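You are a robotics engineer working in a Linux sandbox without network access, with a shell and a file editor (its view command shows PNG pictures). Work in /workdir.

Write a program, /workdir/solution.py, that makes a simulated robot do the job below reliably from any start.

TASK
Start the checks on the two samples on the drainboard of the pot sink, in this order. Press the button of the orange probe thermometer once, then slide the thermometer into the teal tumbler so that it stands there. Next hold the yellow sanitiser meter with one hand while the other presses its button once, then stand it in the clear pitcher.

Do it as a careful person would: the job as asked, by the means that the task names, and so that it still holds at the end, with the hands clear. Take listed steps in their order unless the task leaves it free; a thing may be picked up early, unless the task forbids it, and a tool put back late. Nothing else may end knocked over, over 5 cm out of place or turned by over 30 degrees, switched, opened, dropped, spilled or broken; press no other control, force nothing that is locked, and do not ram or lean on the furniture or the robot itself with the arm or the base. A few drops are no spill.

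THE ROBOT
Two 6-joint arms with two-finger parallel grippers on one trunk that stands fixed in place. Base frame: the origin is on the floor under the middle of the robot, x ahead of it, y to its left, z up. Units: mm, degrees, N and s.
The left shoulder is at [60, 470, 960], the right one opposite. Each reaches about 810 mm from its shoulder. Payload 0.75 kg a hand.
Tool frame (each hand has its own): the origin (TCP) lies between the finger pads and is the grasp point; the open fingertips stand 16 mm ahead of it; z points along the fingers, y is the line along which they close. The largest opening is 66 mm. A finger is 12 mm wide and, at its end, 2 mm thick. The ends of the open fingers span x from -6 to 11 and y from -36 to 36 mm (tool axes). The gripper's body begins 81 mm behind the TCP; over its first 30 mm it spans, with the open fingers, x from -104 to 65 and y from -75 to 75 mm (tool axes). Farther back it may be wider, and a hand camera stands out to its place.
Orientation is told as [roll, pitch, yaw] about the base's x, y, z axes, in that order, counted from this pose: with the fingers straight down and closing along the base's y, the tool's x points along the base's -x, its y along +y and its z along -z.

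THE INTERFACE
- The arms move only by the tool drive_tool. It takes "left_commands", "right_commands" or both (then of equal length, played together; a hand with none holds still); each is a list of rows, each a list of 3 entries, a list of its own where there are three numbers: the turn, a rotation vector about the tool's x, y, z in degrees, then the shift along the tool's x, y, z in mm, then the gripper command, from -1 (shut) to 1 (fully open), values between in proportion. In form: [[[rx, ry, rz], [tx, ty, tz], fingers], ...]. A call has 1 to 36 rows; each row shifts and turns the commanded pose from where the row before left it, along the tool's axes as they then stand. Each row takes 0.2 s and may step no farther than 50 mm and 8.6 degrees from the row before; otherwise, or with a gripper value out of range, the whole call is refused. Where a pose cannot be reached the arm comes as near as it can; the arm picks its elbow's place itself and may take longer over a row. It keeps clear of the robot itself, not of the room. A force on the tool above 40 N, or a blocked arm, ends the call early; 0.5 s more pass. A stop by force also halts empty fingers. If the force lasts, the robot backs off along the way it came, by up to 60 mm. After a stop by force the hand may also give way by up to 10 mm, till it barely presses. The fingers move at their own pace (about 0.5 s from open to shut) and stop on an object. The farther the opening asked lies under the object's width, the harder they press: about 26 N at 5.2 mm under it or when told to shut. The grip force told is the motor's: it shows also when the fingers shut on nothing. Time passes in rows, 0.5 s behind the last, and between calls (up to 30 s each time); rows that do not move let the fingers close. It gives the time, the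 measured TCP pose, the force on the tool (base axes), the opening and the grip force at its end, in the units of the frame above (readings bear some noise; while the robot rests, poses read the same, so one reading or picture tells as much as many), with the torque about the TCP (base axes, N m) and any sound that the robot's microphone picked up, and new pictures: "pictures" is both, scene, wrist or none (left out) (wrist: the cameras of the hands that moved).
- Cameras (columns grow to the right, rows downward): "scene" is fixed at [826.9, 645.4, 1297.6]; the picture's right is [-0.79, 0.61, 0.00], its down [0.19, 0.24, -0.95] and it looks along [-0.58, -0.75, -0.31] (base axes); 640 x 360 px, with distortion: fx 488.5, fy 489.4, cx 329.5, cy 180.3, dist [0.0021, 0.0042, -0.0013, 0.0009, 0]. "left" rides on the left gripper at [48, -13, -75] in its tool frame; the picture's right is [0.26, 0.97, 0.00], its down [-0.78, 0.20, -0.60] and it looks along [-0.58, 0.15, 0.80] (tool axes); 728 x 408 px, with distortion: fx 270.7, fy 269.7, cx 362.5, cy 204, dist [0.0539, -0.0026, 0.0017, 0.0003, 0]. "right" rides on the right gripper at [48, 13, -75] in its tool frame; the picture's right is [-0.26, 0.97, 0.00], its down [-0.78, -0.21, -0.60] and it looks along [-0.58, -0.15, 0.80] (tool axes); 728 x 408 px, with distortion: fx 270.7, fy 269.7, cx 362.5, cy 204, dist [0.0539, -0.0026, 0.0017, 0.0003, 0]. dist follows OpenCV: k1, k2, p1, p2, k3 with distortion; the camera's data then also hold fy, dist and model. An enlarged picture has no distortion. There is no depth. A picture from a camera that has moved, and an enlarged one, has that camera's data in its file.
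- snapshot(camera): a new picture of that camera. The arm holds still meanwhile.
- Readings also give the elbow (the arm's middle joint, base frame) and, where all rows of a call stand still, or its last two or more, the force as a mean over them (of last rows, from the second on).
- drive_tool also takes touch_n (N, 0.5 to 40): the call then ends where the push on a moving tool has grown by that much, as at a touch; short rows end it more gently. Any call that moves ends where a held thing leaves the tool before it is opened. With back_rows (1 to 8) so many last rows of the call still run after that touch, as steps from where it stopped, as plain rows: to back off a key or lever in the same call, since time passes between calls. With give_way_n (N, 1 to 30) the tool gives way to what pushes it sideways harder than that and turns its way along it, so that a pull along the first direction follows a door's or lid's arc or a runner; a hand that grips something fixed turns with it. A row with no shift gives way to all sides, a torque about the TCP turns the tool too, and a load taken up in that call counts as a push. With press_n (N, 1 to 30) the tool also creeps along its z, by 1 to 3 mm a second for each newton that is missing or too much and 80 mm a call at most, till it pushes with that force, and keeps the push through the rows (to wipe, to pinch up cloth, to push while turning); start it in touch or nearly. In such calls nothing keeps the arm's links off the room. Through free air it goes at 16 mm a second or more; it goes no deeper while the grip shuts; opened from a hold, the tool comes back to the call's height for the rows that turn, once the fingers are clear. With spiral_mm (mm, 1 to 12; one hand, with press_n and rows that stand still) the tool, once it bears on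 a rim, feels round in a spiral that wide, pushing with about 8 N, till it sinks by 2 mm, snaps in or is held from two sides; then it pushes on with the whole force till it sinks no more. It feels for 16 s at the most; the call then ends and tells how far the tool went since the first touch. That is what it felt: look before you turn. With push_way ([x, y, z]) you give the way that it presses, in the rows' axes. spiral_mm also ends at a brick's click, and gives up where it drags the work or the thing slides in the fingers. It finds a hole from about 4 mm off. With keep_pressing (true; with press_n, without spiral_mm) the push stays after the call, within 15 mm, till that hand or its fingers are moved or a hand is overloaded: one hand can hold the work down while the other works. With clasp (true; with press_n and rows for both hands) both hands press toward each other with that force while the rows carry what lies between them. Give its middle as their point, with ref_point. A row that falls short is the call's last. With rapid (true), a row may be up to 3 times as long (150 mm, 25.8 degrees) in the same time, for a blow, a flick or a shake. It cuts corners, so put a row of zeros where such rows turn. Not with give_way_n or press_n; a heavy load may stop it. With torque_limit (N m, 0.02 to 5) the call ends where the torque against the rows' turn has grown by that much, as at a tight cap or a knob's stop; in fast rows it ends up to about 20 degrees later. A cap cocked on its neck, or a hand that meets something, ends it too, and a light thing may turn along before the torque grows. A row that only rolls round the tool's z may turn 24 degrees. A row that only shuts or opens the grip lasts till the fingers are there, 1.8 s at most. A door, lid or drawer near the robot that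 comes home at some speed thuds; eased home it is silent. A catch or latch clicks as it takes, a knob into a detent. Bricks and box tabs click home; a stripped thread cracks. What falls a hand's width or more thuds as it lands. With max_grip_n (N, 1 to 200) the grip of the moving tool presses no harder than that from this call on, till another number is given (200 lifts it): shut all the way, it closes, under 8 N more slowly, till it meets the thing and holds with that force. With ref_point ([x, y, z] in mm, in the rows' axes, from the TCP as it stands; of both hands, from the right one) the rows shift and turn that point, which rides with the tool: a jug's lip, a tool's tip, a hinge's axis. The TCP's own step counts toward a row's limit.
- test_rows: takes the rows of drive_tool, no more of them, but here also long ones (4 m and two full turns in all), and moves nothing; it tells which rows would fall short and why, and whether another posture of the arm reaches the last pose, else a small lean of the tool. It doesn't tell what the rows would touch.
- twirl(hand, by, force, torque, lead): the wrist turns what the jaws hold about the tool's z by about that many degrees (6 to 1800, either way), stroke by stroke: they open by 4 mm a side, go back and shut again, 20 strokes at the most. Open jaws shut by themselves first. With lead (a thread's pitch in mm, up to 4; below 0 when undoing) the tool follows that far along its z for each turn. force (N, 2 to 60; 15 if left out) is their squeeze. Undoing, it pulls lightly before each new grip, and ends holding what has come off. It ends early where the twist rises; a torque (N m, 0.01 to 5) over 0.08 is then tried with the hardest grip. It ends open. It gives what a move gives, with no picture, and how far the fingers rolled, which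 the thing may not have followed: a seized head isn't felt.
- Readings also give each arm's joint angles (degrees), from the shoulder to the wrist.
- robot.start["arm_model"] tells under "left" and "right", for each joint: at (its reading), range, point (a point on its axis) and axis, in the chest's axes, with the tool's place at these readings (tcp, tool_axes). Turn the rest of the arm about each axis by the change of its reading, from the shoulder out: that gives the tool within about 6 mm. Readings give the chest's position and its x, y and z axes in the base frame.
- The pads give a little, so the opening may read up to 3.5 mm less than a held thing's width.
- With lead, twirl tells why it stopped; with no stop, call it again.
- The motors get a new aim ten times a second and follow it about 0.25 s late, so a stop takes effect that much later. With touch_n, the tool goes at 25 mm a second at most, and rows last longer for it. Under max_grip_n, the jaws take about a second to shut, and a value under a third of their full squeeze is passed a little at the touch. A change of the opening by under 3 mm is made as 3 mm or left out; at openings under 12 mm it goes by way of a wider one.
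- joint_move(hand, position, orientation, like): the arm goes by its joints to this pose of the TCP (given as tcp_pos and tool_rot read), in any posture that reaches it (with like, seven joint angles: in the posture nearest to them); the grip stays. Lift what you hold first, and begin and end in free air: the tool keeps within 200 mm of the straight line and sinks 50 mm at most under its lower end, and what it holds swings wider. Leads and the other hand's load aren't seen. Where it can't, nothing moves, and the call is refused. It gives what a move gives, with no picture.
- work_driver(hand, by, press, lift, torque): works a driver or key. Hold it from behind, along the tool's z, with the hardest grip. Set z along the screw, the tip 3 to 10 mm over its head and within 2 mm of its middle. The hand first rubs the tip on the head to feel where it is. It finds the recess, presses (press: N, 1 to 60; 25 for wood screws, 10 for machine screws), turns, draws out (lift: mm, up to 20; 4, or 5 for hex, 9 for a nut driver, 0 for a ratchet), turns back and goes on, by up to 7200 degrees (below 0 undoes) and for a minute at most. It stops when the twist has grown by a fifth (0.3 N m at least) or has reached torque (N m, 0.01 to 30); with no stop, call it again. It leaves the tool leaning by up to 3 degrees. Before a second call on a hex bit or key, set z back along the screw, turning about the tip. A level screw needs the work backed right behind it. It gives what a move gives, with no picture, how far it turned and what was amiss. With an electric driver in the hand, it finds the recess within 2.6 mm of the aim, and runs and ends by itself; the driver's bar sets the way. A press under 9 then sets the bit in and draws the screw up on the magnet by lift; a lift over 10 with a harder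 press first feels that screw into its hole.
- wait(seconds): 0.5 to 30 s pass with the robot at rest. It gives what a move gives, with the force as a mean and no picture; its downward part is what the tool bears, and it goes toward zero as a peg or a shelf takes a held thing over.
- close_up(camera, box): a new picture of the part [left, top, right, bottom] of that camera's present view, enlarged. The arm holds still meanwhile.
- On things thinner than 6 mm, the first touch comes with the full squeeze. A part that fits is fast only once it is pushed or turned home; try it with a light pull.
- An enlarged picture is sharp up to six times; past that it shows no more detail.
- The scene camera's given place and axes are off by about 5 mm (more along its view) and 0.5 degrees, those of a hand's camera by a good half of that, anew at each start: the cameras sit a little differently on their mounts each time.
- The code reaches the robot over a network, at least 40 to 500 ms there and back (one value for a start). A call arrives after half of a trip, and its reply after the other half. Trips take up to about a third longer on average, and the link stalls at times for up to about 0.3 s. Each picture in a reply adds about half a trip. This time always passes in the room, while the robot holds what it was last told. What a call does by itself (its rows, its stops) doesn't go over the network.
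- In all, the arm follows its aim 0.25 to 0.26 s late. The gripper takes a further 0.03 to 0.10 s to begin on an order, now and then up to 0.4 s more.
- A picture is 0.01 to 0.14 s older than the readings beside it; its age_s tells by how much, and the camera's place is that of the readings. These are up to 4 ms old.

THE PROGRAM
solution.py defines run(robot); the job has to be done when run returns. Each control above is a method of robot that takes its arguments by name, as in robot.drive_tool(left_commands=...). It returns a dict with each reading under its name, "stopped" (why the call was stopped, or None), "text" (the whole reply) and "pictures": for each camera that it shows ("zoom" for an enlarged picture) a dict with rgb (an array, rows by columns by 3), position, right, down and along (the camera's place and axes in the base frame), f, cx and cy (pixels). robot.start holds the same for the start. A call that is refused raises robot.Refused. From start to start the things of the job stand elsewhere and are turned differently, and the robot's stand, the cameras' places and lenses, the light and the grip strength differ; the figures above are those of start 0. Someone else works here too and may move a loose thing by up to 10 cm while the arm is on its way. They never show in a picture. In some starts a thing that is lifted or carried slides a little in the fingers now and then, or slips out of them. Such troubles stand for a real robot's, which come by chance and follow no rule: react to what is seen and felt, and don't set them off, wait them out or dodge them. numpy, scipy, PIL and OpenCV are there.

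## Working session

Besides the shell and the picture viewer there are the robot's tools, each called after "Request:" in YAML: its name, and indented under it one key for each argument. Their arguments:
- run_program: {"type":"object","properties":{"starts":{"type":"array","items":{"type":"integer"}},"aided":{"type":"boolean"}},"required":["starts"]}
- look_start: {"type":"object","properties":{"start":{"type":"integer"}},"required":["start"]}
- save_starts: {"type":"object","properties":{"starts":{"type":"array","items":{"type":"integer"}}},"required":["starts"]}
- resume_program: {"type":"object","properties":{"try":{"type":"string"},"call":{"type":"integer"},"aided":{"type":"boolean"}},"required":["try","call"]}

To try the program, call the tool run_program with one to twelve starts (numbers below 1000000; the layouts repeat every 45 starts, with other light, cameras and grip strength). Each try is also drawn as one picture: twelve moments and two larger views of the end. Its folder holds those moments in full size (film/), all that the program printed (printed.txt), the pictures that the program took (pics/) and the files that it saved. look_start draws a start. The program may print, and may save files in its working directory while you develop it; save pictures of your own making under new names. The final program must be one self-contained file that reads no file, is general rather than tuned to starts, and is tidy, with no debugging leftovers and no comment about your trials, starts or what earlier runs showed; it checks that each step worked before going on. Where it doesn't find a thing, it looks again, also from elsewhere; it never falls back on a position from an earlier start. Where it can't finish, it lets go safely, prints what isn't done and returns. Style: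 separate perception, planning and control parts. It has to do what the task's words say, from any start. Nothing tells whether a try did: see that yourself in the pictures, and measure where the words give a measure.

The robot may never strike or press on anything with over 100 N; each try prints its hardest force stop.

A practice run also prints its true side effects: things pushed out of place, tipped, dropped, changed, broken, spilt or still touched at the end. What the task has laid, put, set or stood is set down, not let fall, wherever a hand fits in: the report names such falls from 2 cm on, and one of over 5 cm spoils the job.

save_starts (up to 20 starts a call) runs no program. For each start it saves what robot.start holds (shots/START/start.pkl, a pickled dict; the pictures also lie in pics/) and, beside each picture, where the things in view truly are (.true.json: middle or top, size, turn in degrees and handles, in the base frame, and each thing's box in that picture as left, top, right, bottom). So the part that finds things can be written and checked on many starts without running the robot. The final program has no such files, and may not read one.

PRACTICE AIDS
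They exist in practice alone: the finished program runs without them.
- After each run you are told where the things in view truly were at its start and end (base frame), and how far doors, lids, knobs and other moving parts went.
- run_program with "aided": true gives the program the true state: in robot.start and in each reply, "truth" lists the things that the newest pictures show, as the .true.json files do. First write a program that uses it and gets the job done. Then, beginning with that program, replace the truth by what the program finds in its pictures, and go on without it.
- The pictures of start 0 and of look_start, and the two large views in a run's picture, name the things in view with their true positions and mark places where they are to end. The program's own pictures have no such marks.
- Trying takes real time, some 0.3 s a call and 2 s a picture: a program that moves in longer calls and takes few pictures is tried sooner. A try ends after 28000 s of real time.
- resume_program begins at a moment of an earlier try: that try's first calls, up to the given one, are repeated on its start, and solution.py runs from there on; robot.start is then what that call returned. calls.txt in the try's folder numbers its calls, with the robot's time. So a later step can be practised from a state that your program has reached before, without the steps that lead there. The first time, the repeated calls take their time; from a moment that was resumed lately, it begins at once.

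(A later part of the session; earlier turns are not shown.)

```bash
cd /workdir/dev; cat src/d_plan.py
```

```text
# ======================================================================================
# Planning
# ======================================================================================

# Outside the easy range friction grows or the wrist nears its straight position.
JOINT_RANGE = np.array([(-50, 125), (-80, 65), (42, 145), (-158, 158), (15, 115), (-164, 164)]).T
EASY_RANGE = np.array([(-30, 110), (-60, 50), (62, 130), (-120, 120), (32, 100), (-140, 140)]).T
JOINT_WEIGHTS = np.array([1, 1, 1, 0.5, 0.5, 0.5])
RISE = (0, -11, 5, 0, 0, 0)
TRAVEL_ROOM = 12.0
TRUNK = (0, 0, 70, 3000)
RANDOM = np.random.default_rng(0)
CLOSE, OVER_KEY, LIFT, WITHDRAW = 35.0, 12.0, 40.0, 70.0
GRASP_OPENING, PRESS_OPENING = 54.0, 2.0

# The poses of a way to an instrument: well off, just short of it, in contact, and raised.
OFF, NEAR, AT, RAISED = range(4)


class Trouble(Exception):
    """A step could not be planned or did not go as planned. blamed is the hand, if any, whose
    present pose is better not tried again."""

    def __init__(self, message, blamed=None):
        super().__init__(message)
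        self.blamed = blamed


def feasible(plan, what, blamed=None):
    """The poses of a plan, which is a cost and poses, if it can be carried out."""
    cost, poses = plan
    if not np.isfinite(cost):
        raise Trouble(f"no way to {what}", blamed)
    return poses


def strain(q):
    """A cost for postures near the joints' limits; infinite beyond them."""
    beyond = np.maximum((q - EASY_RANGE[0]) / (JOINT_RANGE[0] - EASY_RANGE[0]),
                        (q - EASY_RANGE[1]) / (JOINT_RANGE[1] - EASY_RANGE[1])).clip(0)
    return np.where((beyond <= 1).all(-1), (beyond ** 2).sum(-1), np.inf)


def tightness(room):
    """A cost for narrow gaps; the obstacles' margins may be used up, but at a high price."""
    return np.where(room > -6, 2 * (1 - room / 18).clip(0) ** 2 - 0.7 * room.clip(None, 0), np.inf)


def cheapest(costs, count):
    """The indices of so many lowest finite costs, in order."""
    return np.argsort(costs)[:min(count, np.isfinite(costs).sum())]


def assorted(costs):
    """The indices of the lowest finite costs, and of a sample of the higher ones."""
    order = cheapest(costs, len(costs))
    return np.r_[order[:200], order[200::len(order) // 100 + 1]]


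def turned_alike(poses, T, within):
    cosines = (np.einsum("nij,ij->n", poses[:, :3, :3], T[:3, :3]) - 1) / 2
    return cosines > np.cos(np.radians(within))


def ball_gaps(points, balls):
    """The distance from each point to the nearest of the balls."""
    gaps = cdist(points.reshape(-1, 3), balls[:, :3]) - balls[:, 3]
    return gaps.min(1, initial=np.inf).reshape(points.shape[:-1])


def placed(T, balls, margin=0.0):
    return np.c_[carry(T, balls[:, :3]), balls[:, 3] + margin]


def load_balls(thing, grasp):
    return placed(inverse(grasp), thing.balls)


def partner_margins(count):
    return np.where(np.arange(count) < FINGER_BALL_COUNT, 0, 15)


def lookouts(hand):
    """High poses from which a hand's camera overlooks the board. The first is the hand's home."""
    places = ((290, 350, -55), (220, 120, -15), (320, 350, -10), (420, 330, -90))
    return [shift(x, y * SIDE[hand], 1210) @ turn(Z, yaw * SIDE[hand]) @ turn(Y, 155) for x, y, yaw in places]


class Space:
    """The room that one arm has. Obstacles are balls and upright cylinders (x, y, radius, top),
    each grown by the least gap to be kept from it."""

    def __init__(self, world, hand, skip=None, partner=None):
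        """partner: the other arm's joint angles, if that arm is to count as an obstacle."""
        self.world, self.hand = world, hand
        self.cylinders = [TRUNK]
        if world.tub is not None:
            self.cylinders.append((*world.tub[:2], TUB_RADIUS + 12, BOARD_Z + TUB_HEIGHT + 6))
        self.balls, self.doubtful = np.array([(*shoulder(OTHER[hand]), 100)]), np.zeros((0, 4))
        for thing in world.anchors.keys() - {world.load(hand), skip}:
            T = world.pose(thing)
            if isinstance(thing, Vessel):
                self.cylinders.append((T[X, 3], T[Y, 3], thing.radius + 8, T[Z, 3] + thing.height + 6))
            else:
                self.add(placed(T, thing.balls, 3 if thing in world.flat else 14))
        if PITCHER in world.anchors:
            self.add(self._handle(0.05))
            self.doubtful = self._handle(0.25)
        if partner is not None:
            centres, radii = arm_balls(OTHER[hand], partner, world.openings[OTHER[hand]])
            self.add(np.c_[centres, radii + partner_margins(len(radii))])

    def _handle(self, lead):
        frames = self.world.pose(PITCHER) @ turn(Z, self.world.handle_yaws(lead))
        points = carry(frames, np.r_[HANDLE[1:-1], [SPOUT]]).reshape(-1, 3)
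        return np.c_[points, np.full(len(points), HANDLE_RADIUS + 9)]

    def add(self, balls):
        self.balls = np.r_[self.balls, balls]

    def _gaps(self, points, radii, low):
        """The gap round each ball. For low balls the board's level top does not count, and a
        doubtful obstacle never blocks."""
        x, y, z = np.moveaxis(carry(inverse(self.world.board), points), -1, 0)
        aside = np.where((x > 0) & (y < 0), np.minimum(x, -y), np.hypot(x.clip(None, 0), y.clip(0)))
        gaps = [np.where(low, np.inf, z - 8), np.hypot(aside, (z - RIM_HEIGHT).clip(0)) - RIM_RADIUS - 2,
                ball_gaps(points, self.balls), np.maximum(ball_gaps(points, self.doubtful), radii)]
        for cx, cy, radius, top in self.cylinders:
            out, up = length(points[..., :2] - (cx, cy)) - radius, points[..., Z] - top
            gaps.append(np.hypot(out.clip(0), up.clip(0)) + np.maximum(out, up).clip(None, 0))
        return np.min(gaps, 0) - radii

    def gaps(self, q, opening, load=None, working=True):
        """The gaps round the balls of the arm and of its load (given in the tool frame). At
        work, the fingers and the load may come down to the board."""
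        centres, radii = arm_balls(self.hand, q, opening)
        gaps = self._gaps(centres, radii, working & (np.arange(len(radii)) < FINGER_BALL_COUNT))
        if load is None:
            return gaps
        carried = carry(tool_pose(self.hand, q), load[:, :3])
        return np.concatenate([gaps, self._gaps(carried, load[:, 3], working)], -1)

    def reach(self, tools):
        """Joint angles and strain for sequences of tool poses that the arm is to pass through."""
        q = self.world.solve(self.hand, tools)
        smooth = (abs(np.diff(q, axis=-2)) < 50).all((-1, -2))
        return q, np.where(smooth, strain(q).max(-1), np.inf)

    def effort(self, tools):
        """A cost for the way from the arm's present posture to each tool pose."""
        moves = self.world.solve(self.hand, tools) - self.world.angles(self.hand)
        return np.nan_to_num(length(moves * JOINT_WEIGHTS) / 120)

    def costs(self, tools, openings, load=None):
        """The cost of each sequence of tool poses, with one opening for all poses or for each."""
        q, costs = self.reach(tools)
        able = np.isfinite(costs)
        if able.any():
            gaps = [self.gaps(q[able, k], opening, load).min(-1)
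                    for k, opening in enumerate(np.broadcast_to(openings, q.shape[1]))]
            costs[able] += tightness(np.min(gaps, 0))
        return costs

    def best(self, tools, preferences, openings, load=None):
        """The cost and index of the best sequence; obstacles are checked only as far as needed."""
        bounds = self.reach(tools)[1] + preferences
        order, best = np.argsort(bounds), (np.inf, 0)
        for batch in np.split(order, range(32, len(order), 32)):
            if not bounds[batch[0]] < best[0]:
                break
            costs = self.costs(tools[batch], openings, load) + preferences[batch]
            best = min(best, (costs.min(), batch[costs.argmin()]))
        return best


def plan_travel(world, hand, goal):
    """Joint angles to pass through on a free way to the goal angles. If it can be done, a held
    instrument stays over the board."""
    space, thing = Space(world, hand, partner=world.angles(OTHER[hand])), world.load(hand)
    load = load_balls(thing, world.grasp(thing)) if thing else None
    ends = np.array([world.angles(hand), goal])

    def gaps(q):
        return space.gaps(q, world.openings[hand], load, working=False)

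    def gaps_over_board(q):
        return np.c_[gaps(q), world.inset(place(tool_pose(hand, q) @ inverse(world.grasp(thing)))) - 40]

    searches = [(gaps_over_board, 12), (gaps_over_board, 25)] if thing else [(gaps, 12)]
    searches += [(gaps, 25), (gaps, 45), (lambda q: gaps(q) + 10, 25)]
    for measure, scatter in searches:
        share = RANDOM.uniform(-0.5, 1.5, (400, 1)).clip(0, 1)
        scatters = scatter * np.where(share % 1 == 0, RANDOM.uniform(0.2, 1, share.shape), 1)
        nodes = ends[0] + share * (ends[1] - ends[0])
        nodes += scatters * (RANDOM.normal(size=nodes.shape) * (0.8, 0.6, 0.8, 1, 1, 1) + (0, -1, 0, 0, 0, 0))
        route = free_route(ends, nodes[np.isfinite(strain(nodes))], measure)
        if route is not None:
            return route
    raise Trouble(f"no free way for the {hand} hand", hand)


def free_route(ends, nodes, gaps):
    """The shortest route between two postures over the given ones, or None. Near its ends the
    gaps may be as narrow as they are there."""
    end_gaps = gaps(ends)

    def spare(q):
        needed = (end_gaps - 2 + 0.3 * cdist(q, ends)[..., None]).min(1)
        return (gaps(q) - np.minimum(needed, TRAVEL_ROOM)).min(-1)

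    def free(a, b):
        return spare(np.linspace(a, b, int(abs(b - a).max() / 2) + 2)).min() >= 0

    nodes = np.r_[ends, nodes[spare(nodes) > 5][:120]]
    steps, checked = cdist(nodes * JOINT_WEIGHTS, nodes * JOINT_WEIGHTS) + 10, set()
    for _ in range(300):
        before = dijkstra(steps, indices=1, return_predecessors=True)[1]
        if before[0] < 0:
            break
        route = [0]
        while route[-1] != 1:
            route.append(before[route[-1]])
        for a, b in zip(route, route[1:]):
            if (a, b) not in checked and not free(nodes[a], nodes[b]):
                steps[a, b] = steps[b, a] = np.inf
                break
            checked.add((a, b))
        else:
            return nodes[route[1:]]
    return None


# --- Ways to touch an instrument ---

@dataclass
class Contacts:
    """Ways for a hand to come at an instrument, in its frame, with their costs for each hand
    and the fingers' opening at each of their poses."""
    ways: np.ndarray
    costs: dict
    openings: tuple

    def without(self, hand, way):
        """These contacts, less those in which the hand is turned much as on that way."""
        costs = np.where(turned_alike(self.ways[:, AT], way[AT], 30), np.inf, self.costs[hand])
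        return Contacts(self.ways, {**self.costs, hand: costs}, self.openings)


def ways_to(tools, up=UP, over=0.0, lift=LIFT):
    """The ways to these tool poses. They come in along the fingers, raised by over."""
    return np.stack([pose(origin=(over + 40) * up) @ tools @ shift(z=-45),
                     pose(origin=over * up) @ tools @ shift(z=-CLOSE),
                     tools, pose(origin=lift * up) @ tools], -3)


def touches(point):
    """Ways for the shut fingers to come down on a point of the face, with their lowest corner."""
    tilt, lean, spin = grid((0, 15, 30, 43, 55), range(0, 360, 15), range(0, 360, 20))
    tilt, lean, spin = (a[(tilt > 0) | (lean == 0)] for a in (tilt, lean, spin))
    tools = turn(Z, lean) @ turn(Y, tilt) @ turn(Z, spin) @ turn(X, 180)
    lowest = FINGERTIP + np.tanh(-4 * tools[:, Z, :3]) * (4.5, 2.5, 0)
    ways = ways_to(shift(*point) @ tools @ pose(origin=-lowest), over=OVER_KEY, lift=OVER_KEY)
    costs = (tilt / 40) ** 2 + (tools[:, Z, Y] / 0.7) ** 4
    return Contacts(ways, dict.fromkeys(SIDE, costs), (PRESS_OPENING,) * 4)


def slides():
    """Ways to bear on the middle of the face, clear of the button, to slide an instrument."""
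    contacts = touches((-5, 0, BODY[Z] - 5))
    fingers = finger_balls(PRESS_OPENING)
    gaps = length(carry(contacts.ways[:, AT], fingers[:, :3]) - KEY_TOP) - fingers[:, 3]
    costs = contacts.costs["left"] + tightness(gaps.min(-1) - 15) + 1
    return Contacts(contacts.ways, dict.fromkeys(SIDE, costs), contacts.openings)


def astride(tilt, flip, lean):
    """Tool poses whose fingertips stand astride the origin, across the x axis. A tilt above zero
    puts the hand toward +x, a lean to one side. Without a flip its camera looks toward -x."""
    return turn(X, lean) @ turn(Y, tilt) @ turn(Z, flip) @ turn(X, 180) @ shift(*np.negative(FINGERTIP))


def grasp_poses(along, tilt, flip, lean=0.0):
    """Grasps across an instrument's body, as deep as the board lets the fingertips go."""
    rise = 6 * abs(np.sin(np.radians(tilt))) + (GRASP_OPENING / 2 * abs(np.sin(np.radians(lean))) - 3).clip(0)
    return shift(along, 0, 4.5 - BODY[Z] + rise) @ astride(tilt, flip, lean)


def pinches(thing, T):
    """Ways to pinch the probe of an instrument that lies at T, to drag it by. The hand's camera
    looks toward its body, through fingers that narrow only at the end."""
    along, tilt, lean = grid((-110, -135, -160), range(-40, 41, 10), (0, -15, 15, -27, 27, -38, 38))
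    tools = shift(along) @ turn(X, roll_toward(T[Z], 1) + lean) @ shift(z=-4) @ astride(tilt, 180, 0)
    costs = ((along + 110) / 70) ** 2 + (tilt / 50) ** 2 + (lean / 28) ** 2 * thing.probe_radius / 2
    openings = np.repeat((GRASP_OPENING, 2 * thing.probe_radius + 17), 2)
    return Contacts(ways_to(tools, T[Z, :3], lift=0), dict.fromkeys(SIDE, costs), tuple(openings))


def insertions(thing, vessel):
    """Ways into a vessel, as the instrument's poses in the vessel's frame, and their costs.
    Each ends leaning close to the rim, toward the button's side or away from it."""
    facing, side, first_lean = grid(range(0, 360, 15), (-1, 1), (0, -15, -30, -45))
    share = np.linspace(0, 1, 5)
    last_lean = side * np.degrees(np.arctan2(sum(vessel.rest), vessel.height - VESSEL_FLOOR))
    lean = first_lean[:, None] + np.outer(last_lean - first_lean, share)
    heights = np.linspace(vessel.height + 30, VESSEL_FLOOR + 2, len(share))
    poses = thing.standing(facing[:, None], np.outer(side * vessel.rest[0], share), heights, lean)
    return poses, ((last_lean - first_lean) / 35) ** 2


def grasp_roll(grasp):
    """From which of its faces an instrument is held, as a turn about its x from the button's."""
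    return roll_toward(-grasp[:3, Z])


def any_grasp(hand, grasp):
    """The outlook of a step that asks nothing of the grasp."""
    return 0.0


class Planner:
    """Chooses hands, grasps and poses from what the world holds. All choices are made by cost;
    an infinite one stands for what can't be done."""

    ALONG, TILT, FLIP = grid((-42, -25, -8, 10, 28, 44), range(-50, 51, 10), (0, 180))
    GRASPS = grasp_poses(ALONG, TILT, FLIP)
    GRASP_COSTS = ((ALONG + 5) / 50) ** 2 + (TILT / 45) ** 2
    PRESSES, SLIDES = touches(KEY_TOP), slides()

    def __init__(self, world, pictures):
        """Of the pictures, only the lenses are used."""
        self.world, self.pictures = world, pictures
        self.shunned = []

    def shun(self, hand, tool):
        """Keep the hand away from this pose in later choices."""
        self.shunned.append((hand, tool))

    def _dislike(self, hand, tools):
        costs = np.zeros(len(tools))
        for other, T in self.shunned:
            if other == hand:
                costs += 3 * (turned_alike(tools, T, 22) & (length(place(tools) - place(T)) < 110))
        return costs

    def _blindness(self, hand, contacts):
        """A cost for ways on which the hand's camera shows little of the instrument's body."""
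        points, shares = np.c_[tuple(grid(range(-54, 55, 18), (-17, 17), (8,)))], []
        for stage in (OFF, NEAR):
            view = View(self.pictures[hand], self.world.mounts[hand])
            view.hide_fingers(np.eye(4), contacts.openings[stage])
            shares.append(view.shows(view.pixels(carry(inverse(contacts.ways[:, stage]), points))).mean(-1))
        return 8 * (1 - np.min(shares, 0) / 0.6).clip(0) ** 2

    def _upper_face(self, thing):
        held = self.world.holders[thing]
        return grasp_roll(self.world.grasp(thing)) if held else roll_toward(self.world.pose(thing)[Z])

    # --- What a grasp is good for ---

    def insertion(self, thing, vessel, hand, grasp):
        """The cost of the best way into the vessel with this grasp, and its poses."""
        world, space = self.world, Space(self.world, hand, thing)
        poses, costs = insertions(thing, vessel)
        poses = poses @ turn(X, -grasp_roll(grasp))
        tools = world.pose(vessel) @ poses @ grasp
        costs = costs + self._dislike(hand, tools[:, 0])
        costs += tools[:, 0, Z, X] < 0  # The hand's camera sees the vessel only from the upper side.
        costs += (1 - world.inset(place(world.pose(vessel) @ poses[:, 0])) / 70).clip(0, 2) / 2
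        if world.holders[thing] == hand:
            costs += space.effort(tools[:, 0]) / 2
        tools = np.concatenate([tools, tools[:, -1:] @ shift(z=-WITHDRAW)], 1)
        cost, index = space.best(tools, costs, GRASP_OPENING)
        return cost, poses[index]

    def beside(self, contacts, holder, grasp):
        """The contacts for the free hand, with the cost of the room that this grasp leaves it.
        Fingers that are to close keep farther from the holding ones."""
        free, closing = OTHER[holder], contacts.openings[AT] > 2 * BODY[Y]
        gripper = np.r_[finger_balls(2 * BODY[Y] if closing else contacts.openings[AT]), body_balls(free)]
        holding = np.r_[finger_balls(2 * BODY[Y]), body_balls(holder)]
        holding = placed(grasp, holding, partner_margins(len(holding)).clip(8 * closing))
        gaps = ball_gaps(carry(contacts.ways[:, NEAR:AT + 1], gripper[:, :3]), holding) - gripper[:, 3]
        return Contacts(contacts.ways, {free: contacts.costs[free] + tightness(gaps.min((1, 2)))},
                        contacts.openings)

    def holding_cost(self, hand, grasp):
        """The cost of a grasp for holding an instrument while its button is pressed."""
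        lever = place(grasp, FINGERTIP)[X] - KEY_TOP[X]
        return np.sort(self.beside(self.PRESSES, hand, grasp).costs[OTHER[hand]])[20] + (lever / 35) ** 2

    def prospects(self, thing, outlook):
        """What each grasp will cost each hand in the next step; outlook tells that for one.
        Only the body's upper half will do, and no grasp that squeezes the button."""
        face = self._upper_face(thing)
        usable = (self.ALONG > -10) & ((face % 180 == 0) | (self.ALONG < KEY_TOP[X] - 20))
        return {hand: np.array([outlook(hand, grasp) if use else np.inf
                                for use, grasp in zip(usable, turn(X, face) @ self.GRASPS)]) for hand in SIDE}

    def least(self, prospects):
        return min((self.GRASP_COSTS + costs).min() for costs in prospects.values())

    def picks(self, thing, prospects, other_way=np.inf, behind=False):
        """Grasps on an instrument, from its upper face or from behind that. One that suits the
        next step badly is still good for taking it elsewhere, at the cost other_way. For a long
        reach the hand may lean a little."""
        index, lean = grid(range(len(self.GRASPS)), (0, -8, 8, -15, 15))
        index, face = index.astype(int), self._upper_face(thing) + 180 * behind
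        grasps = grasp_poses(self.ALONG[index], self.TILT[index], self.FLIP[index], lean)
        ways = turn(X, face) @ ways_to(grasps)
        if self.world.stands(thing):
            ways[:, RAISED] = shift(PITCHER.height) @ ways[:, AT]
        costs = self.GRASP_COSTS[index] + (lean / 10) ** 2
        costs[(face % 180 != 0) & (self.ALONG[index] > KEY_TOP[X] - 20)] = np.inf
        return Contacts(ways, {hand: costs + prospects[hand][index].clip(None, other_way) for hand in SIDE},
                        (GRASP_OPENING,) * 4)

    # --- Where to go ---

    def choose(self, thing, contacts):
        """The cost, hand and way of the best contact with the instrument where it now is."""
        world, best = self.world, (np.inf, None, None)
        holder, tools = world.holders[thing], world.pose(thing) @ contacts.ways
        for hand in sorted(contacts.costs.keys() - {holder}):
            space = Space(world, hand, thing, world.angles(holder) if holder else None)
            costs = (contacts.costs[hand] + self._blindness(hand, contacts)
                     + self._dislike(hand, tools[:, NEAR]) + space.effort(tools[:, OFF]) / 4)
            cost, index = space.best(tools, costs, contacts.openings)
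            if cost < best[0]:
                best = cost, hand, contacts.ways[index]
        return best

    def withdrawal(self, hand):
        """Tool poses that take the fingers back off a thing, as far as the way is free."""
        tools = self.world.tool(hand) @ shift(z=-np.arange(15, 61, 15))
        free = np.isfinite(Space(self.world, hand).costs(tools[:, None], self.world.openings[hand]))
        return tools[np.logical_and.accumulate(free)]

    def _stage(self, thing, hand, poses, moves, opening, costs, contacts, kept=False):
        """Of the poses to which a hand can bring an instrument, each by a sequence of moves, the
        cost and index of the best for the contacts that follow. If kept, the hand stays on it
        meanwhile. Cheap tests thin the poses out for the dearer ones."""
        world, space = self.world, Space(self.world, hand, thing)
        few = {name: assorted(way_costs) for name, way_costs in contacts.costs.items()
               if np.isfinite(way_costs).any()}

        def roughly_ahead(name, chosen):
            follower, ways = Space(world, name, thing), contacts.ways[few[name]]
            way_costs = contacts.costs[name][few[name]]
            reach = follower.reach(poses[chosen, None, None] @ ways[:, (OFF, AT)])[1] + way_costs
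            likeliest = np.argsort(reach)[:, :3].T
            return np.min([follower.costs(poses[chosen, None] @ ways[k][:, (OFF, AT)], contacts.openings[AT])
                           + way_costs[k] for k in likeliest], 0).clip(None, reach.min(1) + 2)

        def ahead(name, index):
            follower = Space(world, name, thing, world.solve(hand, moves[index, -1]) if kept else None)
            return follower.best(poses[index] @ contacts.ways[few[name]], contacts.costs[name][few[name]],
                                 contacts.openings)[0]

        safe = world.inset(carry(poses, thing.footprint)).min(-1) > 35
        costs = (np.where(safe, costs, np.inf) + length(place(poses) - place(world.pose(thing))) / 300
                 + space.effort(moves[:, 0]) + self._dislike(hand, moves[:, -1]))
        chosen = cheapest(costs + space.reach(moves)[1], 2000)
        load = load_balls(thing, inverse(poses[0]) @ moves[0, -1])
        costs[chosen] += space.costs(moves[chosen], opening, load)
        chosen = chosen[cheapest(costs[chosen], 900)]
        best = np.inf, 0
        if few and len(chosen):
            bounds = costs[chosen] + np.min([roughly_ahead(name, chosen) for name in few], 0)
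            for k in cheapest(bounds, 100):
                if bounds[k] < best[0]:
                    index = chosen[k]
                    best = min(best, (costs[index] + min(ahead(name, index) for name in few), index))
        return best

    def _meeting(self, thing, poses, costs, contacts, leaving):
        """The cost and tool pose of holding an instrument out for the other hand's contacts,
        with room to draw back by leaving. In the poses, z is the face that it is held from."""
        hand, grasp = self.world.holders[thing], self.world.grasp(thing)
        poses = poses @ turn(X, -grasp_roll(grasp))
        moves = (poses @ grasp)[:, None] @ shift(z=(-leaving, 0))
        contacts = self.beside(contacts, hand, grasp)
        cost, index = self._stage(thing, hand, poses, moves, 2 * BODY[Y], costs, contacts, kept=True)
        return cost, moves[index, -1]

    def meeting_to_press(self, thing):
        """For its press an instrument is held low over the board, if that can be done."""
        x, y, z, yaw, pitch, roll = grid((100, 160, 220), range(-500, -50, 55), (55, 95, 150),
                                         range(0, 360, 20), (-20, 0, 20), range(-90, 91, 30))
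        poses = self.world.board @ shift(x, y, z) @ turn(Z, yaw) @ turn(Y, pitch) @ turn(X, roll)
        costs = z / 100 + (pitch / 40) ** 2 + (roll / 80) ** 2 + 2 * (z < 60) * (pitch != 0)
        low = self._meeting(thing, poses, costs, self.PRESSES, 0)
        return low if np.isfinite(low[0]) else self.meeting_face_on(thing, self.PRESSES)

    def meeting_face_on(self, thing, contacts):
        """The hands face each other in front of the trunk, as to hand an instrument over."""
        x, y, z, yaw, roll, spin = grid((60, 110, 160), range(-500, -50, 55), (150, 210, 270, 330),
                                        range(-40, 41, 20), (60, 90, 120), range(0, 360, 30))
        places = place(self.world.board @ shift(x, y, z))
        side = SIDE[self.world.holders[thing]]
        poses = pose(origin=places) @ turn(Z, yaw) @ turn(X, -side * roll) @ turn(Z, spin)
        costs = z / 150 + (places[:, Y] / 150) ** 2 + (1 - poses[:, Z, X]) / 2
        return self._meeting(thing, poses, costs, contacts, WITHDRAW)

    def laying(self, thing, contacts):
        """The cost and pose of laying a held instrument down for the contacts that follow."""
        hand, grasp = self.world.holders[thing], self.world.grasp(thing)
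        x, y, yaw = grid(range(70, 311, 30), range(-550, -50, 30), range(0, 360, 15))
        poses = self.world.board @ shift(x, y) @ turn(Z, yaw) @ thing.lying(-grasp_roll(grasp))
        moves = ways_to(poses @ grasp)[:, (RAISED, OFF, NEAR, AT)]
        cost, index = self._stage(thing, hand, poses, moves, GRASP_OPENING, np.zeros(len(poses)), contacts)
        return cost + abs(grasp_roll(grasp)) / 20, poses[index]

    def laying_aside(self, thing):
        return self.laying(thing, self.picks(thing, self.prospects(thing, any_grasp)))

    def dragging(self, thing, hand, hold, opening, contacts):
        """The cost and poses of dragging an instrument for the contacts that follow. A hold on
        its probe can turn it as well."""
        T = self.world.pose(thing)
        pivot = pose(origin=place(T @ hold, FINGERTIP))
        turns = range(-90, 91, 15) if place(hold, FINGERTIP)[X] < -BODY[X] else (0,)
        shifts = range(-210, 211, 30)
        x, y, yaw, bend = (a[:, None] for a in grid(shifts, shifts, turns, (-1, 0, 1)))
        share = np.linspace(0.2, 1, 7)
        bow = bend * share * (1 - share)
        steps = shift(x * (share + bow), y * (share - bow)) @ turn(Z, yaw * share)
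        paths = pivot @ steps @ inverse(pivot) @ T
        moves = np.concatenate([paths[:, :-1] @ hold, ways_to(paths[:, -1] @ hold)[:, (OFF, AT)]], 1)
        costs = (abs(yaw) / 150 + abs(bend) / 2).ravel()
        cost, index = self._stage(thing, hand, paths[:, -1], moves, opening, costs, contacts)
        return cost, paths[index]

    def drag_holds(self, thing, picks, other_way):
        """The contacts by which to drag an instrument, if that is better than to pick it up as it lies."""
        best, least = None, self.choose(thing, picks)[0] - 1
        for holds in (pinches(thing, self.world.pose(thing)), self.SLIDES) * (thing in self.world.flat):
            for _ in range(6):
                cost, hand, way = self.choose(thing, holds)
                if not cost + other_way < least:
                    break
                cost += self.dragging(thing, hand, way[AT], holds.openings[AT], picks)[0]
                if cost < least:
                    best, least = holds, cost
                    break
                holds = holds.without(hand, way)
        return best
```

```bash
cd /workdir/dev; cat src/f_job.py; cat rec.py; cat fuzz.py; ./log.sh 037_start153 45 200 200 | head -60
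```

```text
# ======================================================================================
# The job
# ======================================================================================

class Job:
    """Works through the steps. After each of them, and after any trouble, it looks again and
    plans from what it finds."""

    ROUNDS, REPEATS = 30, 6
    BODY_WIDTHS, PROBE_WIDTHS = (18.0, 45.0), (1.5, 16.0)
    DETOUR_COSTS = (2.5, 4.0, 6.0, 9.0)

    def __init__(self, robot):
        self.world = World(robot.start)
        self.eyes, self.arms = Eyes(robot, self.world), Arms(robot, self.world)
        self.planner = Planner(self.world, robot.start["pictures"])
        self.surveyed, self.finished = False, False
        self.pressed, self.exits, self.troubles = set(), {}, Counter()

    # --- Moving about ---

    def travel(self, hand, tool):
        goal = self.world.solve(hand, tool)
        if not np.isfinite(goal).all():
            raise Trouble(f"out of the {hand} arm's reach")
        path = plan_travel(self.world, hand, goal)
        self.arms.follow(hand, path, pace=0.7 if self.world.load(hand) else 1.0, eased=True)

    def back_out(self, hand):
        """Leave the way that the hand came in by."""
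        way_out = self.exits.pop(hand, [])
        if len(way_out):
            self.arms.glide(hand, *way_out)

    def park(self, hand):
        self.back_out(hand)
        home = lookouts(hand)[0]
        if self.arms.miss(hand, home) > 60:
            self.travel(hand, home)
        self.arms.open_to(hand, MAX_OPENING)

    def clear_hands(self):
        """Take every hand off what it touches, and the empty ones out of the way."""
        world, arms = self.world, self.arms
        for hand in SIDE:
            thing = world.load(hand)
            if thing or hand in self.exits:
                arms.pause(hand)
            if thing and not between(world.openings[hand], self.BODY_WIDTHS):
                world.drop(thing)
                self.exits[hand] = self.planner.withdrawal(hand)
            if not world.load(hand) and arms.squeezes(hand):
                arms.open_to(hand, world.openings[hand] + 16)
                self.exits.setdefault(hand, self.planner.withdrawal(hand))
        for hand in sorted(SIDE, key=lambda name: bool(world.load(name))):
            (self.back_out if world.load(hand) else self.park)(hand)

    # --- Looking ---

    def survey(self):
        """Find the things and the board, and with them the errors of both arms."""
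        world = self.world
        for hand in SIDE:
            if world.tool(hand)[Z, 3] < 1140:
                self.arms.follow(hand, [world.angles(hand) + RISE])
        self.eyes.look("scene")
        self.clear_hands()
        self.locate()
        for thing in THINGS:
            self.eyes.magnify(thing)
        self.eyes.overlook()
        self.tour(world.handle_in_doubt)
        self.surveyed = True

    def look_out(self, hand, tool):
        self.travel(hand, tool)
        self.eyes.look(hand)
        self.eyes.look("scene", self.world.missing())
        self.park(hand)

    def tour(self, in_doubt):
        """Look from one lookout after another for as long as something is in doubt."""
        for index, hand in product(range(len(lookouts("left"))), SIDE):
            if in_doubt() and not self.world.load(hand):
                self.attempt(partial(self.look_out, hand, lookouts(hand)[index]))

    def locate(self):
        """Check where the things are. Look for missing ones from other places, and closely at
        those that don't rest flat on the board."""
        world = self.world
        self.eyes.look("scene", check_only=True)
        self.tour(world.missing)
        if world.missing():
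            raise Trouble(f"the {world.missing()[0].name} is nowhere to be seen")
        for thing in THINGS:
            if thing not in world.flat and not world.holders[thing]:
                self.eyes.magnify(thing)

    def watch(self, hand, thing):
        """Look at a thing with the hand that is about to touch it."""
        expected = self.world.pose(thing)
        if thing not in self.eyes.look(hand, [thing]):
            self.world.doubted.add(thing)
            raise Trouble(f"the {hand} hand does not see the {thing.name}", hand)
        step = offset(expected, self.world.pose(thing))
        if length(step[:3]) > 20 or length(step[3:]) > 15:
            raise Trouble(f"the {thing.name} is not where it was")

    def check_hold(self, thing):
        """Make sure that a hand still holds the instrument, and see how."""
        hand = self.world.holders[thing]
        if not between(self.world.openings[hand], self.BODY_WIDTHS):
            raise Trouble(f"the {hand} hand does not hold the {thing.name}")
        self.world.put_in_hand(thing, self.world.pose(thing), hand)
        if thing not in self.eyes.look(hand, [thing]):
            raise Trouble(f"the {thing.name} is not seen in the {hand} hand")

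    def stands_in(self, thing, vessel):
        world = self.world
        if {thing, vessel} & set(world.missing()) or not world.stands(thing):
            return False
        T = inverse(world.pose(vessel)) @ world.pose(thing)
        tip, halfway = carry(T, [(thing.tip_x, 0, 0), (thing.tip_x + vessel.height / 2, 0, 0)])
        return length(halfway[:2]) < vessel.radius + 5 and tip[Z] < 30

    # --- Handling ---

    def come_to(self, thing, contacts):
        """Bring a hand to just short of its contact, steering by its own camera."""
        world, arms = self.world, self.arms
        _, hand, way = self.planner.choose(thing, contacts)
        if hand is None:
            raise Trouble(f"no hand gets at the {thing.name}")
        if not world.load(OTHER[hand]):
            self.park(OTHER[hand])
        arms.open_to(hand, contacts.openings[OFF])
        self.travel(hand, world.pose(thing) @ way[OFF])
        self.watch(hand, thing)
        arms.settle(hand, world.pose(thing) @ way[OFF], within=8)
        self.exits[hand] = [world.pose(thing) @ way[OFF]]
        arms.settle(hand, world.pose(thing) @ way[NEAR], within=4)
        self.watch(hand, thing)
        arms.open_to(hand, contacts.openings[AT])
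        self.exits[hand] = world.pose(thing) @ way[[NEAR, OFF]]
        return hand, way

    def grip(self, thing, contacts, widths):
        world, arms = self.world, self.arms
        hand, way = self.come_to(thing, contacts)
        arms.settle(hand, world.pose(thing) @ way[NEAR], within=3)
        arms.settle(hand, world.pose(thing) @ way[AT], within=2.5)
        arms.open_to(hand, 0)
        if not between(world.openings[hand], widths):
            raise Trouble(f"the {hand} hand's grip on the {thing.name} is bad", hand)
        return hand, way

    def pick_up(self, thing, picks):
        world = self.world
        hand, way = self.grip(thing, picks, self.BODY_WIDTHS)
        self.exits[hand] = [world.pose(thing) @ way[RAISED]]
        world.put_in_hand(thing, world.pose(thing), hand)
        self.back_out(hand)
        self.check_hold(thing)

    def release(self, hand, thing, T, opening):
        """Let go of an instrument that rests on the board at T, and see where it lies."""
        self.exits[hand] = ways_to(self.world.tool(hand))[[NEAR, OFF]]
        self.world.put_on_board(thing, T, self.world.LAID_SPREAD)
        self.arms.open_to(hand, opening)
        self.back_out(hand)
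        self.eyes.look(hand, [thing])

    def drag(self, thing, holds, picks):
        """Draw an instrument, by its face or its probe, to where it is easier to pick up."""
        world, arms = self.world, self.arms
        if holds.ways is self.planner.SLIDES.ways:
            hand, way = self.come_to(thing, holds)
            arms.settle(hand, world.pose(thing) @ way[RAISED], within=3)
            arms.glide(hand, world.pose(thing) @ way[AT])
        else:
            hand, way = self.grip(thing, holds, self.PROBE_WIDTHS)
        dragging = self.planner.dragging(thing, hand, way[AT], holds.openings[AT], picks)
        start, path = world.pose(thing), feasible(dragging, f"drag the {thing.name}", hand)
        del self.exits[hand]
        arms.glide(hand, *(path @ way[AT]))
        self.release(hand, thing, path[-1], holds.openings[AT])
        if length(offset(world.pose(thing), start)) < length(offset(world.pose(thing), path[-1])):
            self.planner.shun(hand, start @ way[NEAR])
            raise Trouble(f"the {thing.name} did not follow the {hand} hand")

    def lay_down(self, thing, T):
        world, hand = self.world, self.world.holders[thing]
        self.travel(hand, shift(z=LIFT) @ T @ world.grasp(thing))
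        self.check_hold(thing)
        self.eyes.look("scene", check_only=True)
        tool = shift(z=1.5) @ T @ world.grasp(thing)
        load = load_balls(thing, world.grasp(thing))
        if not np.isfinite(Space(world, hand).costs(tool[None, None], GRASP_OPENING, load)):
            raise Trouble(f"the place for the {thing.name} is no longer free")
        self.exits[hand] = [shift(z=LIFT) @ tool]
        for above in (8, 0):
            self.arms.settle(hand, shift(z=above) @ tool, within=5, slack=12)
        self.release(hand, thing, T, GRASP_OPENING)

    def hold_out(self, thing, tool):
        """Bring a held instrument to where the other hand gets at it."""
        holder = self.world.holders[thing]
        self.park(OTHER[holder])
        self.travel(holder, tool)
        self.check_hold(thing)

    def let_loose(self, hand):
        """Open a hand round a thing that no longer needs it, and draw it straight back."""
        self.exits[hand] = [self.world.tool(hand) @ shift(z=-WITHDRAW)]
        self.arms.open_to(hand, GRASP_OPENING)
        self.back_out(hand)

    def regrasp(self, thing, prospects, other_way):
        """Give a held instrument to the other hand, or lay it down to be picked up anew."""
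        world, planner, giver = self.world, self.planner, self.world.holders[thing]
        takeovers = planner.picks(thing, prospects, other_way, behind=True)
        meeting = planner.meeting_face_on(thing, takeovers)
        laying = planner.laying(thing, planner.picks(thing, prospects))
        if laying[0] < meeting[0]:
            self.lay_down(thing, laying[1])
            return
        self.hold_out(thing, feasible(meeting, f"change the grasp on the {thing.name}"))
        takeovers = planner.beside(takeovers, giver, world.grasp(thing))
        taker, _ = self.grip(thing, takeovers, world.openings[giver] + np.array([-5, 5]))
        del self.exits[taker]
        world.put_in_hand(thing, world.pose(thing), taker)
        self.let_loose(giver)
        self.park(giver)
        self.check_hold(thing)

    def take(self, thing, outlook, plan):
        """Get an instrument into a hand so that the next step is easy, and return that step's
        poses. outlook tells its cost for any grasp, and plan plans it for the present one. The
        instrument may go by other places and the other hand, but each such detour counts for more."""
        world, planner = self.world, self.planner
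        prospects = planner.prospects(thing, outlook)
        for detour in self.DETOUR_COSTS:
            other_way = detour + planner.least(prospects)
            if not world.holders[thing]:
                picks = planner.picks(thing, prospects, other_way)
                holds = planner.drag_holds(thing, picks, other_way)
                if holds:
                    self.drag(thing, holds, picks)
                    continue
                self.pick_up(thing, picks)
            if outlook(world.holders[thing], world.grasp(thing)) <= other_way + 0.5:
                cost, poses = plan(thing)
                if np.isfinite(cost):
                    return poses
            self.regrasp(thing, prospects, other_way)
        raise Trouble(f"no grasp on the {thing.name} suits")

    # --- The steps ---

    def press(self, thing):
        """Press the button. The meter is held for it, and so is a thermometer whose button no
        hand gets at."""
        world, planner, arms = self.world, self.planner, self.arms
        contacts = planner.PRESSES
        if thing is METER or world.holders[thing] or planner.choose(thing, contacts)[1] is None:
            self.hold_out(thing, self.take(thing, planner.holding_cost, planner.meeting_to_press))
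            contacts = planner.beside(contacts, world.holders[thing], world.grasp(thing))
        hand, way = self.come_to(thing, contacts)
        T, clicks = world.pose(thing), arms.clicks
        try:
            arms.settle(hand, T @ way[RAISED])
            arms.push(hand, T @ way[AT], -T[:3, Z])
            self.back_out(hand)
        finally:
            if arms.clicks > clicks:
                self.pressed.add(thing)
        if thing not in self.pressed:
            raise Trouble(f"the {thing.name}'s button did not click")

    def stand(self, thing, vessel):
        """Stand an instrument in its vessel."""
        world, arms, insertion = self.world, self.arms, partial(self.planner.insertion, thing, vessel)
        poses = self.take(thing, lambda hand, grasp: insertion(hand, grasp)[0],
                          lambda held: insertion(world.holders[held], world.grasp(held)))
        hand = world.holders[thing]
        self.park(OTHER[hand])

        def tool(index):
            return world.pose(vessel) @ poses[index] @ world.grasp(thing)

        def tip():
            return place(inverse(world.grasp(thing)), (thing.tip_x, 0, 0))

        def aim_miss(index):
            """Look at the instrument and the vessel; how far is the tip from its place?"""
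            self.check_hold(thing)
            seen = self.eyes.look("scene", [vessel, thing]) | self.eyes.look(hand, [vessel])
            if vessel not in seen:
                seen = self.eyes.look(OTHER[hand], [vessel, thing])
            if vessel not in seen and index == 0:
                world.doubted.add(vessel)
                raise Trouble(f"the {vessel.name} is not seen", hand)
            return arms.miss(hand, tool(index), tip())

        self.travel(hand, shift(z=10) @ tool(0))
        for _ in range(4):
            miss = aim_miss(0)
            if miss > 45:
                raise Trouble(f"the {thing.name} is not over the {vessel.name}")
            arms.settle(hand, tool(0), within=4, point=tip())
            if miss < 16:
                break
        self.exits[hand] = [tool(0)]
        arms.glide(hand, tool(1), tool(2))
        self.exits[hand] = [tool(1), tool(0)]
        if aim_miss(2) > vessel.radius:
            raise Trouble(f"the {thing.name} is not in the {vessel.name}")
        self.exits[hand] = [tool(2), tool(1), tool(0)]
        arms.glide(hand, tool(3), tool(4))
        arms.settle(hand, tool(4), within=4, point=tip())
        world.put(thing, world.pose(thing))
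        world.doubted.add(thing)
        self.let_loose(hand)
        self.eyes.look(hand, [thing])

    def steps_left(self):
        """What is still to do, in its order: in words, with the instrument, and as a call."""
        steps = []
        for thing, vessel in ((THERMOMETER, TUMBLER), (METER, PITCHER)):
            if thing not in self.pressed:
                steps.append((f"press the {thing.name}'s button", thing, partial(self.press, thing)))
            if not self.stands_in(thing, vessel):
                steps.append((f"stand the {thing.name} in the {vessel.name}", thing,
                              partial(self.stand, thing, vessel)))
        return steps

    def let_go(self, but=None):
        """Lay down whatever the hands hold."""
        for thing in {self.world.load(hand) for hand in SIDE} - {None, but}:
            self.lay_down(thing, self.take(thing, any_grasp, self.planner.laying_aside))
            self.clear_hands()

    def attempt(self, action):
        """Say whether an action gets through without trouble, and learn from it if not."""
        try:
            action()
        except Trouble as trouble:
            print(f"Trouble: {trouble}")
            self.troubles[str(trouble)] += 1
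            if trouble.blamed:
                self.planner.shun(trouble.blamed, self.world.tool(trouble.blamed))
            return False
        return True

    def next_step(self):
        if not self.surveyed:
            self.survey()
        self.clear_hands()
        self.locate()
        self.finished = not self.steps_left()
        for _, thing, step in self.steps_left()[:1]:
            self.let_go(but=thing)
            step()

    def work(self):
        for _ in range(self.ROUNDS):
            self.attempt(self.next_step)
            if self.finished:
                return
            if max(self.troubles.values(), default=0) > self.REPEATS:
                break
        for action in (self.clear_hands, self.let_go) * 3:
            self.attempt(action)
        print("Not done:", "; ".join(words for words, _, _ in self.steps_left()))


def run(robot):
    Job(robot).work()
"""helpers: load the current sources as module S, and recorded worlds"""
import glob, pickle, types, sys, numpy as np
np.set_printoptions(precision=1, suppress=True, linewidth=200)
S = types.ModuleType('S'); sys.modules['S'] = S
exec(compile(''.join(open(f).read() for f in sorted(glob.glob('/workdir/dev/src/[a-f]_*.py'))), 'S', 'exec'), S.__dict__)
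BY = {t.name: t for t in S.THINGS}
def recs(run): return pickle.load(open(f'/workdir/runs/{run}/rec.pkl', 'rb'))
def world(r, key='world'):
    d = pickle.loads(r[key]); w = S.World.__new__(S.World)
    d['anchors'] = {BY[k]: v for k, v in d['anchors'].items()}; d['holders'] = {BY[k]: v for k, v in d['holders'].items()}
    d.setdefault('doubted', []); d.setdefault('handle_views', {0: d.get('handle_scores', np.zeros(72))})
    for k in list(d):
        if isinstance(d[k], list) and all(isinstance(n, str) for n in d[k]): d[k] = {BY[n] for n in d[k]}
    w.__dict__.update(d); return w
import json
def start(s): return pickle.load(open(f'/workdir/shots/{s}/start.pkl', 'rb'))
def truth_poses(ts):
    T = {t['name']: t for t in ts}; o = {}
    for th, n, k in ((S.THERMOMETER, 'probe thermometer', 57.5), (S.METER, 'sanitiser meter', 61.5)):
        if n in T and n + ' on key' in T:
            d = np.subtract(T[n + ' on key']['centre'], T[n]['centre']); o[th] = S.shift(*T[n]['centre']) @ S.turn(2, np.degrees(np.arctan2(d[1], d[0]))) @ S.shift(k)
    if 'tumbler' in T: o[S.TUMBLER] = S.shift(*T['tumbler']['centre'][:2], S.BOARD_Z)
    if 'pitcher' in T: o[S.PITCHER] = S.shift(*T['pitcher']['centre'][:2], S.BOARD_Z) @ S.turn(2, T['pitcher']['yaw']) @ S.shift(-32)
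    return o
def start_truth(s):
    o = truth_poses(sum((json.load(open(f'/workdir/shots/{s}/pics/000_{c}.true.json'))['things'] for c in ('scene', 'left', 'right')), []))
    o.setdefault(S.PITCHER, S.shift(380, -130, S.BOARD_Z)); return o
_D = {}
def surveyed(s):
    """world, views by camera, true poses"""
    if not _D: _D.update(pickle.load(open('/workdir/dev/survey.pkl', 'rb')))
    d = _D[s]; w = world(d); vs = {c: S.View(p, w.camera(c)) for c, p in d['pics'].items()}
    vs['zoom'] = S.View(d['zoom'], w.camera('scene') @ d['aim'])
    for c in S.SIDE:
        for h in S.finger_hulls(66): vs[c].hide_hull(S.carry(w.tool(c), h))
    return w, vs, {BY[k]: T for k, T in d['truth'].items()}
"""dry runs on disturbed layouts, with noisy grasps"""
from t40 import *
def clash(w, th):
    T = w.pose(th); fp = carry(T, th.footprint)
    if w.inset(fp).min() < 18: return True
    pts = carry(T, th.balls[:, :3]) if isinstance(th, Instrument) else None
    def discs(t):
        P = w.pose(t)
        if isinstance(t, Instrument): return np.c_[carry(P, t.balls[:, :3])[:, :2], t.balls[:, 3]]
        d = [[P[0, 3], P[1, 3], t.radius]]
        if t is PITCHER: d += [[*p[:2], 10] for p in carry(P @ turn(Z, w.handle_yaws(0)[0]), HANDLE)]
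        return np.array(d)
    a = discs(th); b = np.concatenate([discs(t) for t in THINGS if t is not th] + ([[[*w.tub[:2], TUB_RADIUS]]] if w.tub is not None else []))
    return (cdist(a[:, :2], b[:, :2]) - a[:, 2:] - b[:, 2]).min() < 22
def disturbed(seed):
    rng = np.random.default_rng(seed); s = seed % 35; w = true_world(s)
    for th in THINGS:
        T0 = w.pose(th); hv = dict(w.handle_views)
        for _ in range(200):
            r = (45 if isinstance(th, Vessel) else 70) * rng.uniform() ** .5; a = rng.uniform(0, 6.283)
            T = shift(r * np.cos(a), r * np.sin(a)) @ T0 @ turn(Z, rng.normal() * 25)
            w.put_on_board(th, T); w.handle_views = {0: np.roll(hv[0], int(rng.normal() * 8))} if th is PITCHER else hv
            if not clash(w, th) and place(w.pose(th))[X] < max(place(T0)[X], 600) + 5: break
        else: w.put_on_board(th, T0); w.handle_views = hv
    return w, rng
class Fuzz(Dry):
    def check_hold(s, th):
        Job.check_hold(s, th); w = s.world; h = w.holders[th]
        if s.last != (th, h):
            s.last = th, h; k = 3 if s.rng.uniform() < .15 else 1
            G = w.grasp(th); w.put_in_hand(th, w.tool(h) @ inverse(nudge(G, k * s.rng.normal(size=6) * (2, .3, 1.5, 1, 2, .7))), h)
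    def release(s, *a): s.last = None; Dry.release(s, *a)
if __name__ == '__main__':
    for seed in map(int, sys.argv[1:]):
        w, rng = disturbed(seed); d = Fuzz(w); d.rng, d.last = rng, None; t0 = time.time()
        lay = ' '.join(where(w.pose(t)) for t in THINGS)
        import io, contextlib
        with contextlib.redirect_stdout(io.StringIO()): d.work()
        print(seed, 'OK' if d.finished else 'FAIL', lay, *filter(None, d.out), f'{time.time() - t0:.0f}s', flush=True)
[45 91]   see left thermometer True  (q0.78 d[0 1 1 2 0 0] ok) err [12.8 -6.7 -0. ] [11.3 -6.9  0. ]
[46 94]   drive l 7 [740.8 209.9 947.2] q [ 19  52  42  11  34 -51] F 34 w 1.9   
[46 94]   settled 2.0 [ 0.  -1.6  1.1  0.1 -0.  -0.2]
[47 95]   drive l 2 [741.9 211.1 943.5] q [ 19  53  43  12  33 -52] F 10 w 1.9   
[48 96]   drive l 2 [741.3 210.3 940.6] q [ 19  53  43  12  33 -52] F 8 w 1.9   
[49 97]   drive l 2 [741.  210.1 937. ] q [ 19  53  43  12  33 -52] F 13 w 1.9   
[50 98]   drive l 2 [741.3 210.8 934.8] q [ 19  53  44  12  32 -52] F 14 w 1.9 click  
[51 99]   drive l 4 [739.9 210.4 954. ] q [ 19  52  42  11  35 -51] F 9 w 1.9   
[52 103]   drive l 14 [ 707.4  227.5 1015.1] q [ 18  39  54  12  36 -52] F 9 w 1.9   
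[52 103] next_step
[53 109]   drive l 31 [ 279.   351.5 1209.4] q [ 14 -26  89  18 100 -35] F 15 w 1.9   
[54 111]   drive l 2 [ 278.4  351.4 1208.9] q [ 14 -26  89  18 100 -35] F 6 w 66.0   
[55 111] stand thermometer tumbler
[55 111]   choose None inf 
[55 111]   choose None inf 
[55 111]   choose left 4.1 tip[ -5.4 -10.   -2.8] b-0 s11 w70 B-90
[55 111]   choose left 4.3 tip[ -4.6 -10.   -2.8] b-0 s-11 w70 A-90
[55 111]   choose left 5.1 tip[ -3.3 -10.1  -2.5] b-15 s34 w40 B-90
[55 111]   choose left 5.5 tip[-7.4 -9.5 -2.4] b-0 s-30 w30 A-90
[55 111]   choose left 6.1 tip[-7.4 -9.5 -2.4] b0 s30 w-30 B-90
[55 111]   choose left 6.3 tip[-2.6 -9.5 -2.4] b0 s-30 w-30 A-90
[55 111] pick_up thermometer
[55 111]   choose None inf 
[55 111] TROUBLE no hand gets at the thermometer
[55 111] next_step
[56 111] stand thermometer tumbler
[56 111]   choose None inf 
[56 111]   choose None inf 
[56 111]   choose left 4.1 tip[ -5.4 -10.   -2.8] b-0 s11 w70 B-90
[56 111]   choose left 4.3 tip[ -4.6 -10.   -2.8] b-0 s-11 w70 A-90
[56 111]   choose left 5.1 tip[ -3.3 -10.1  -2.5] b-15 s34 w40 B-90
[56 111]   choose left 5.5 tip[-7.4 -9.5 -2.4] b-0 s-30 w30 A-90
[56 111]   choose left 6.1 tip[-7.4 -9.5 -2.4] b0 s30 w-30 B-90
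[56 111]   choose left 6.3 tip[-2.6 -9.5 -2.4] b0 s-30 w-30 A-90
[56 111] pick_up thermometer
[56 111]   choose None inf 
[56 111] TROUBLE no hand gets at the thermometer
[56 111] next_step
[57 111] stand thermometer tumbler
[57 111]   choose None inf 
[57 111]   choose None inf 
[57 111]   choose left 4.1 tip[ -5.4 -10.   -2.8] b-0 s11 w70 B-90
[57 111]   choose left 4.3 tip[ -4.6 -10.   -2.8] b-0 s-11 w70 A-90
[57 111]   choose left 5.1 tip[ -3.3 -10.1  -2.5] b-15 s34 w40 B-90
[57 111]   choose left 5.5 tip[-7.4 -9.5 -2.4] b-0 s-30 w30 A-90
[57 111]   choose left 6.1 tip[-7.4 -9.5 -2.4] b0 s30 w-30 B-90
[57 111]   choose left 6.3 tip[-2.6 -9.5 -2.4] b0 s-30 w-30 A-90
[57 111] pick_up thermometer
[57 111]   choose None inf 
[57 111] TROUBLE no hand gets at the thermometer
[57 111] next_step
[58 111] stand thermometer tumbler
[58 111]   choose None inf 
[58 111]   choose None inf 
[58 111]   choose left 4.1 tip[ -5.4 -10.   -2.8] b-0 s11 w70 B-90
[58 111]   choose left 4.3 tip[ -4.6 -10.   -2.8] b-0 s-11 w70 A-90
[58 111]   choose left 5.1 tip[ -3.3 -10.1  -2.5] b-15 s34 w40 B-90
[58 111]   choose left 5.5 tip[-7.4 -9.5 -2.4] b-0 s-30 w30 A-90
[58 111]   choose left 6.1 tip[-7.4 -9.5 -2.4] b0 s30 w-30 B-90
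[58 111]   choose left 6.3 tip[-2.6 -9.5 -2.4] b0 s-30 w-30 A-90
```

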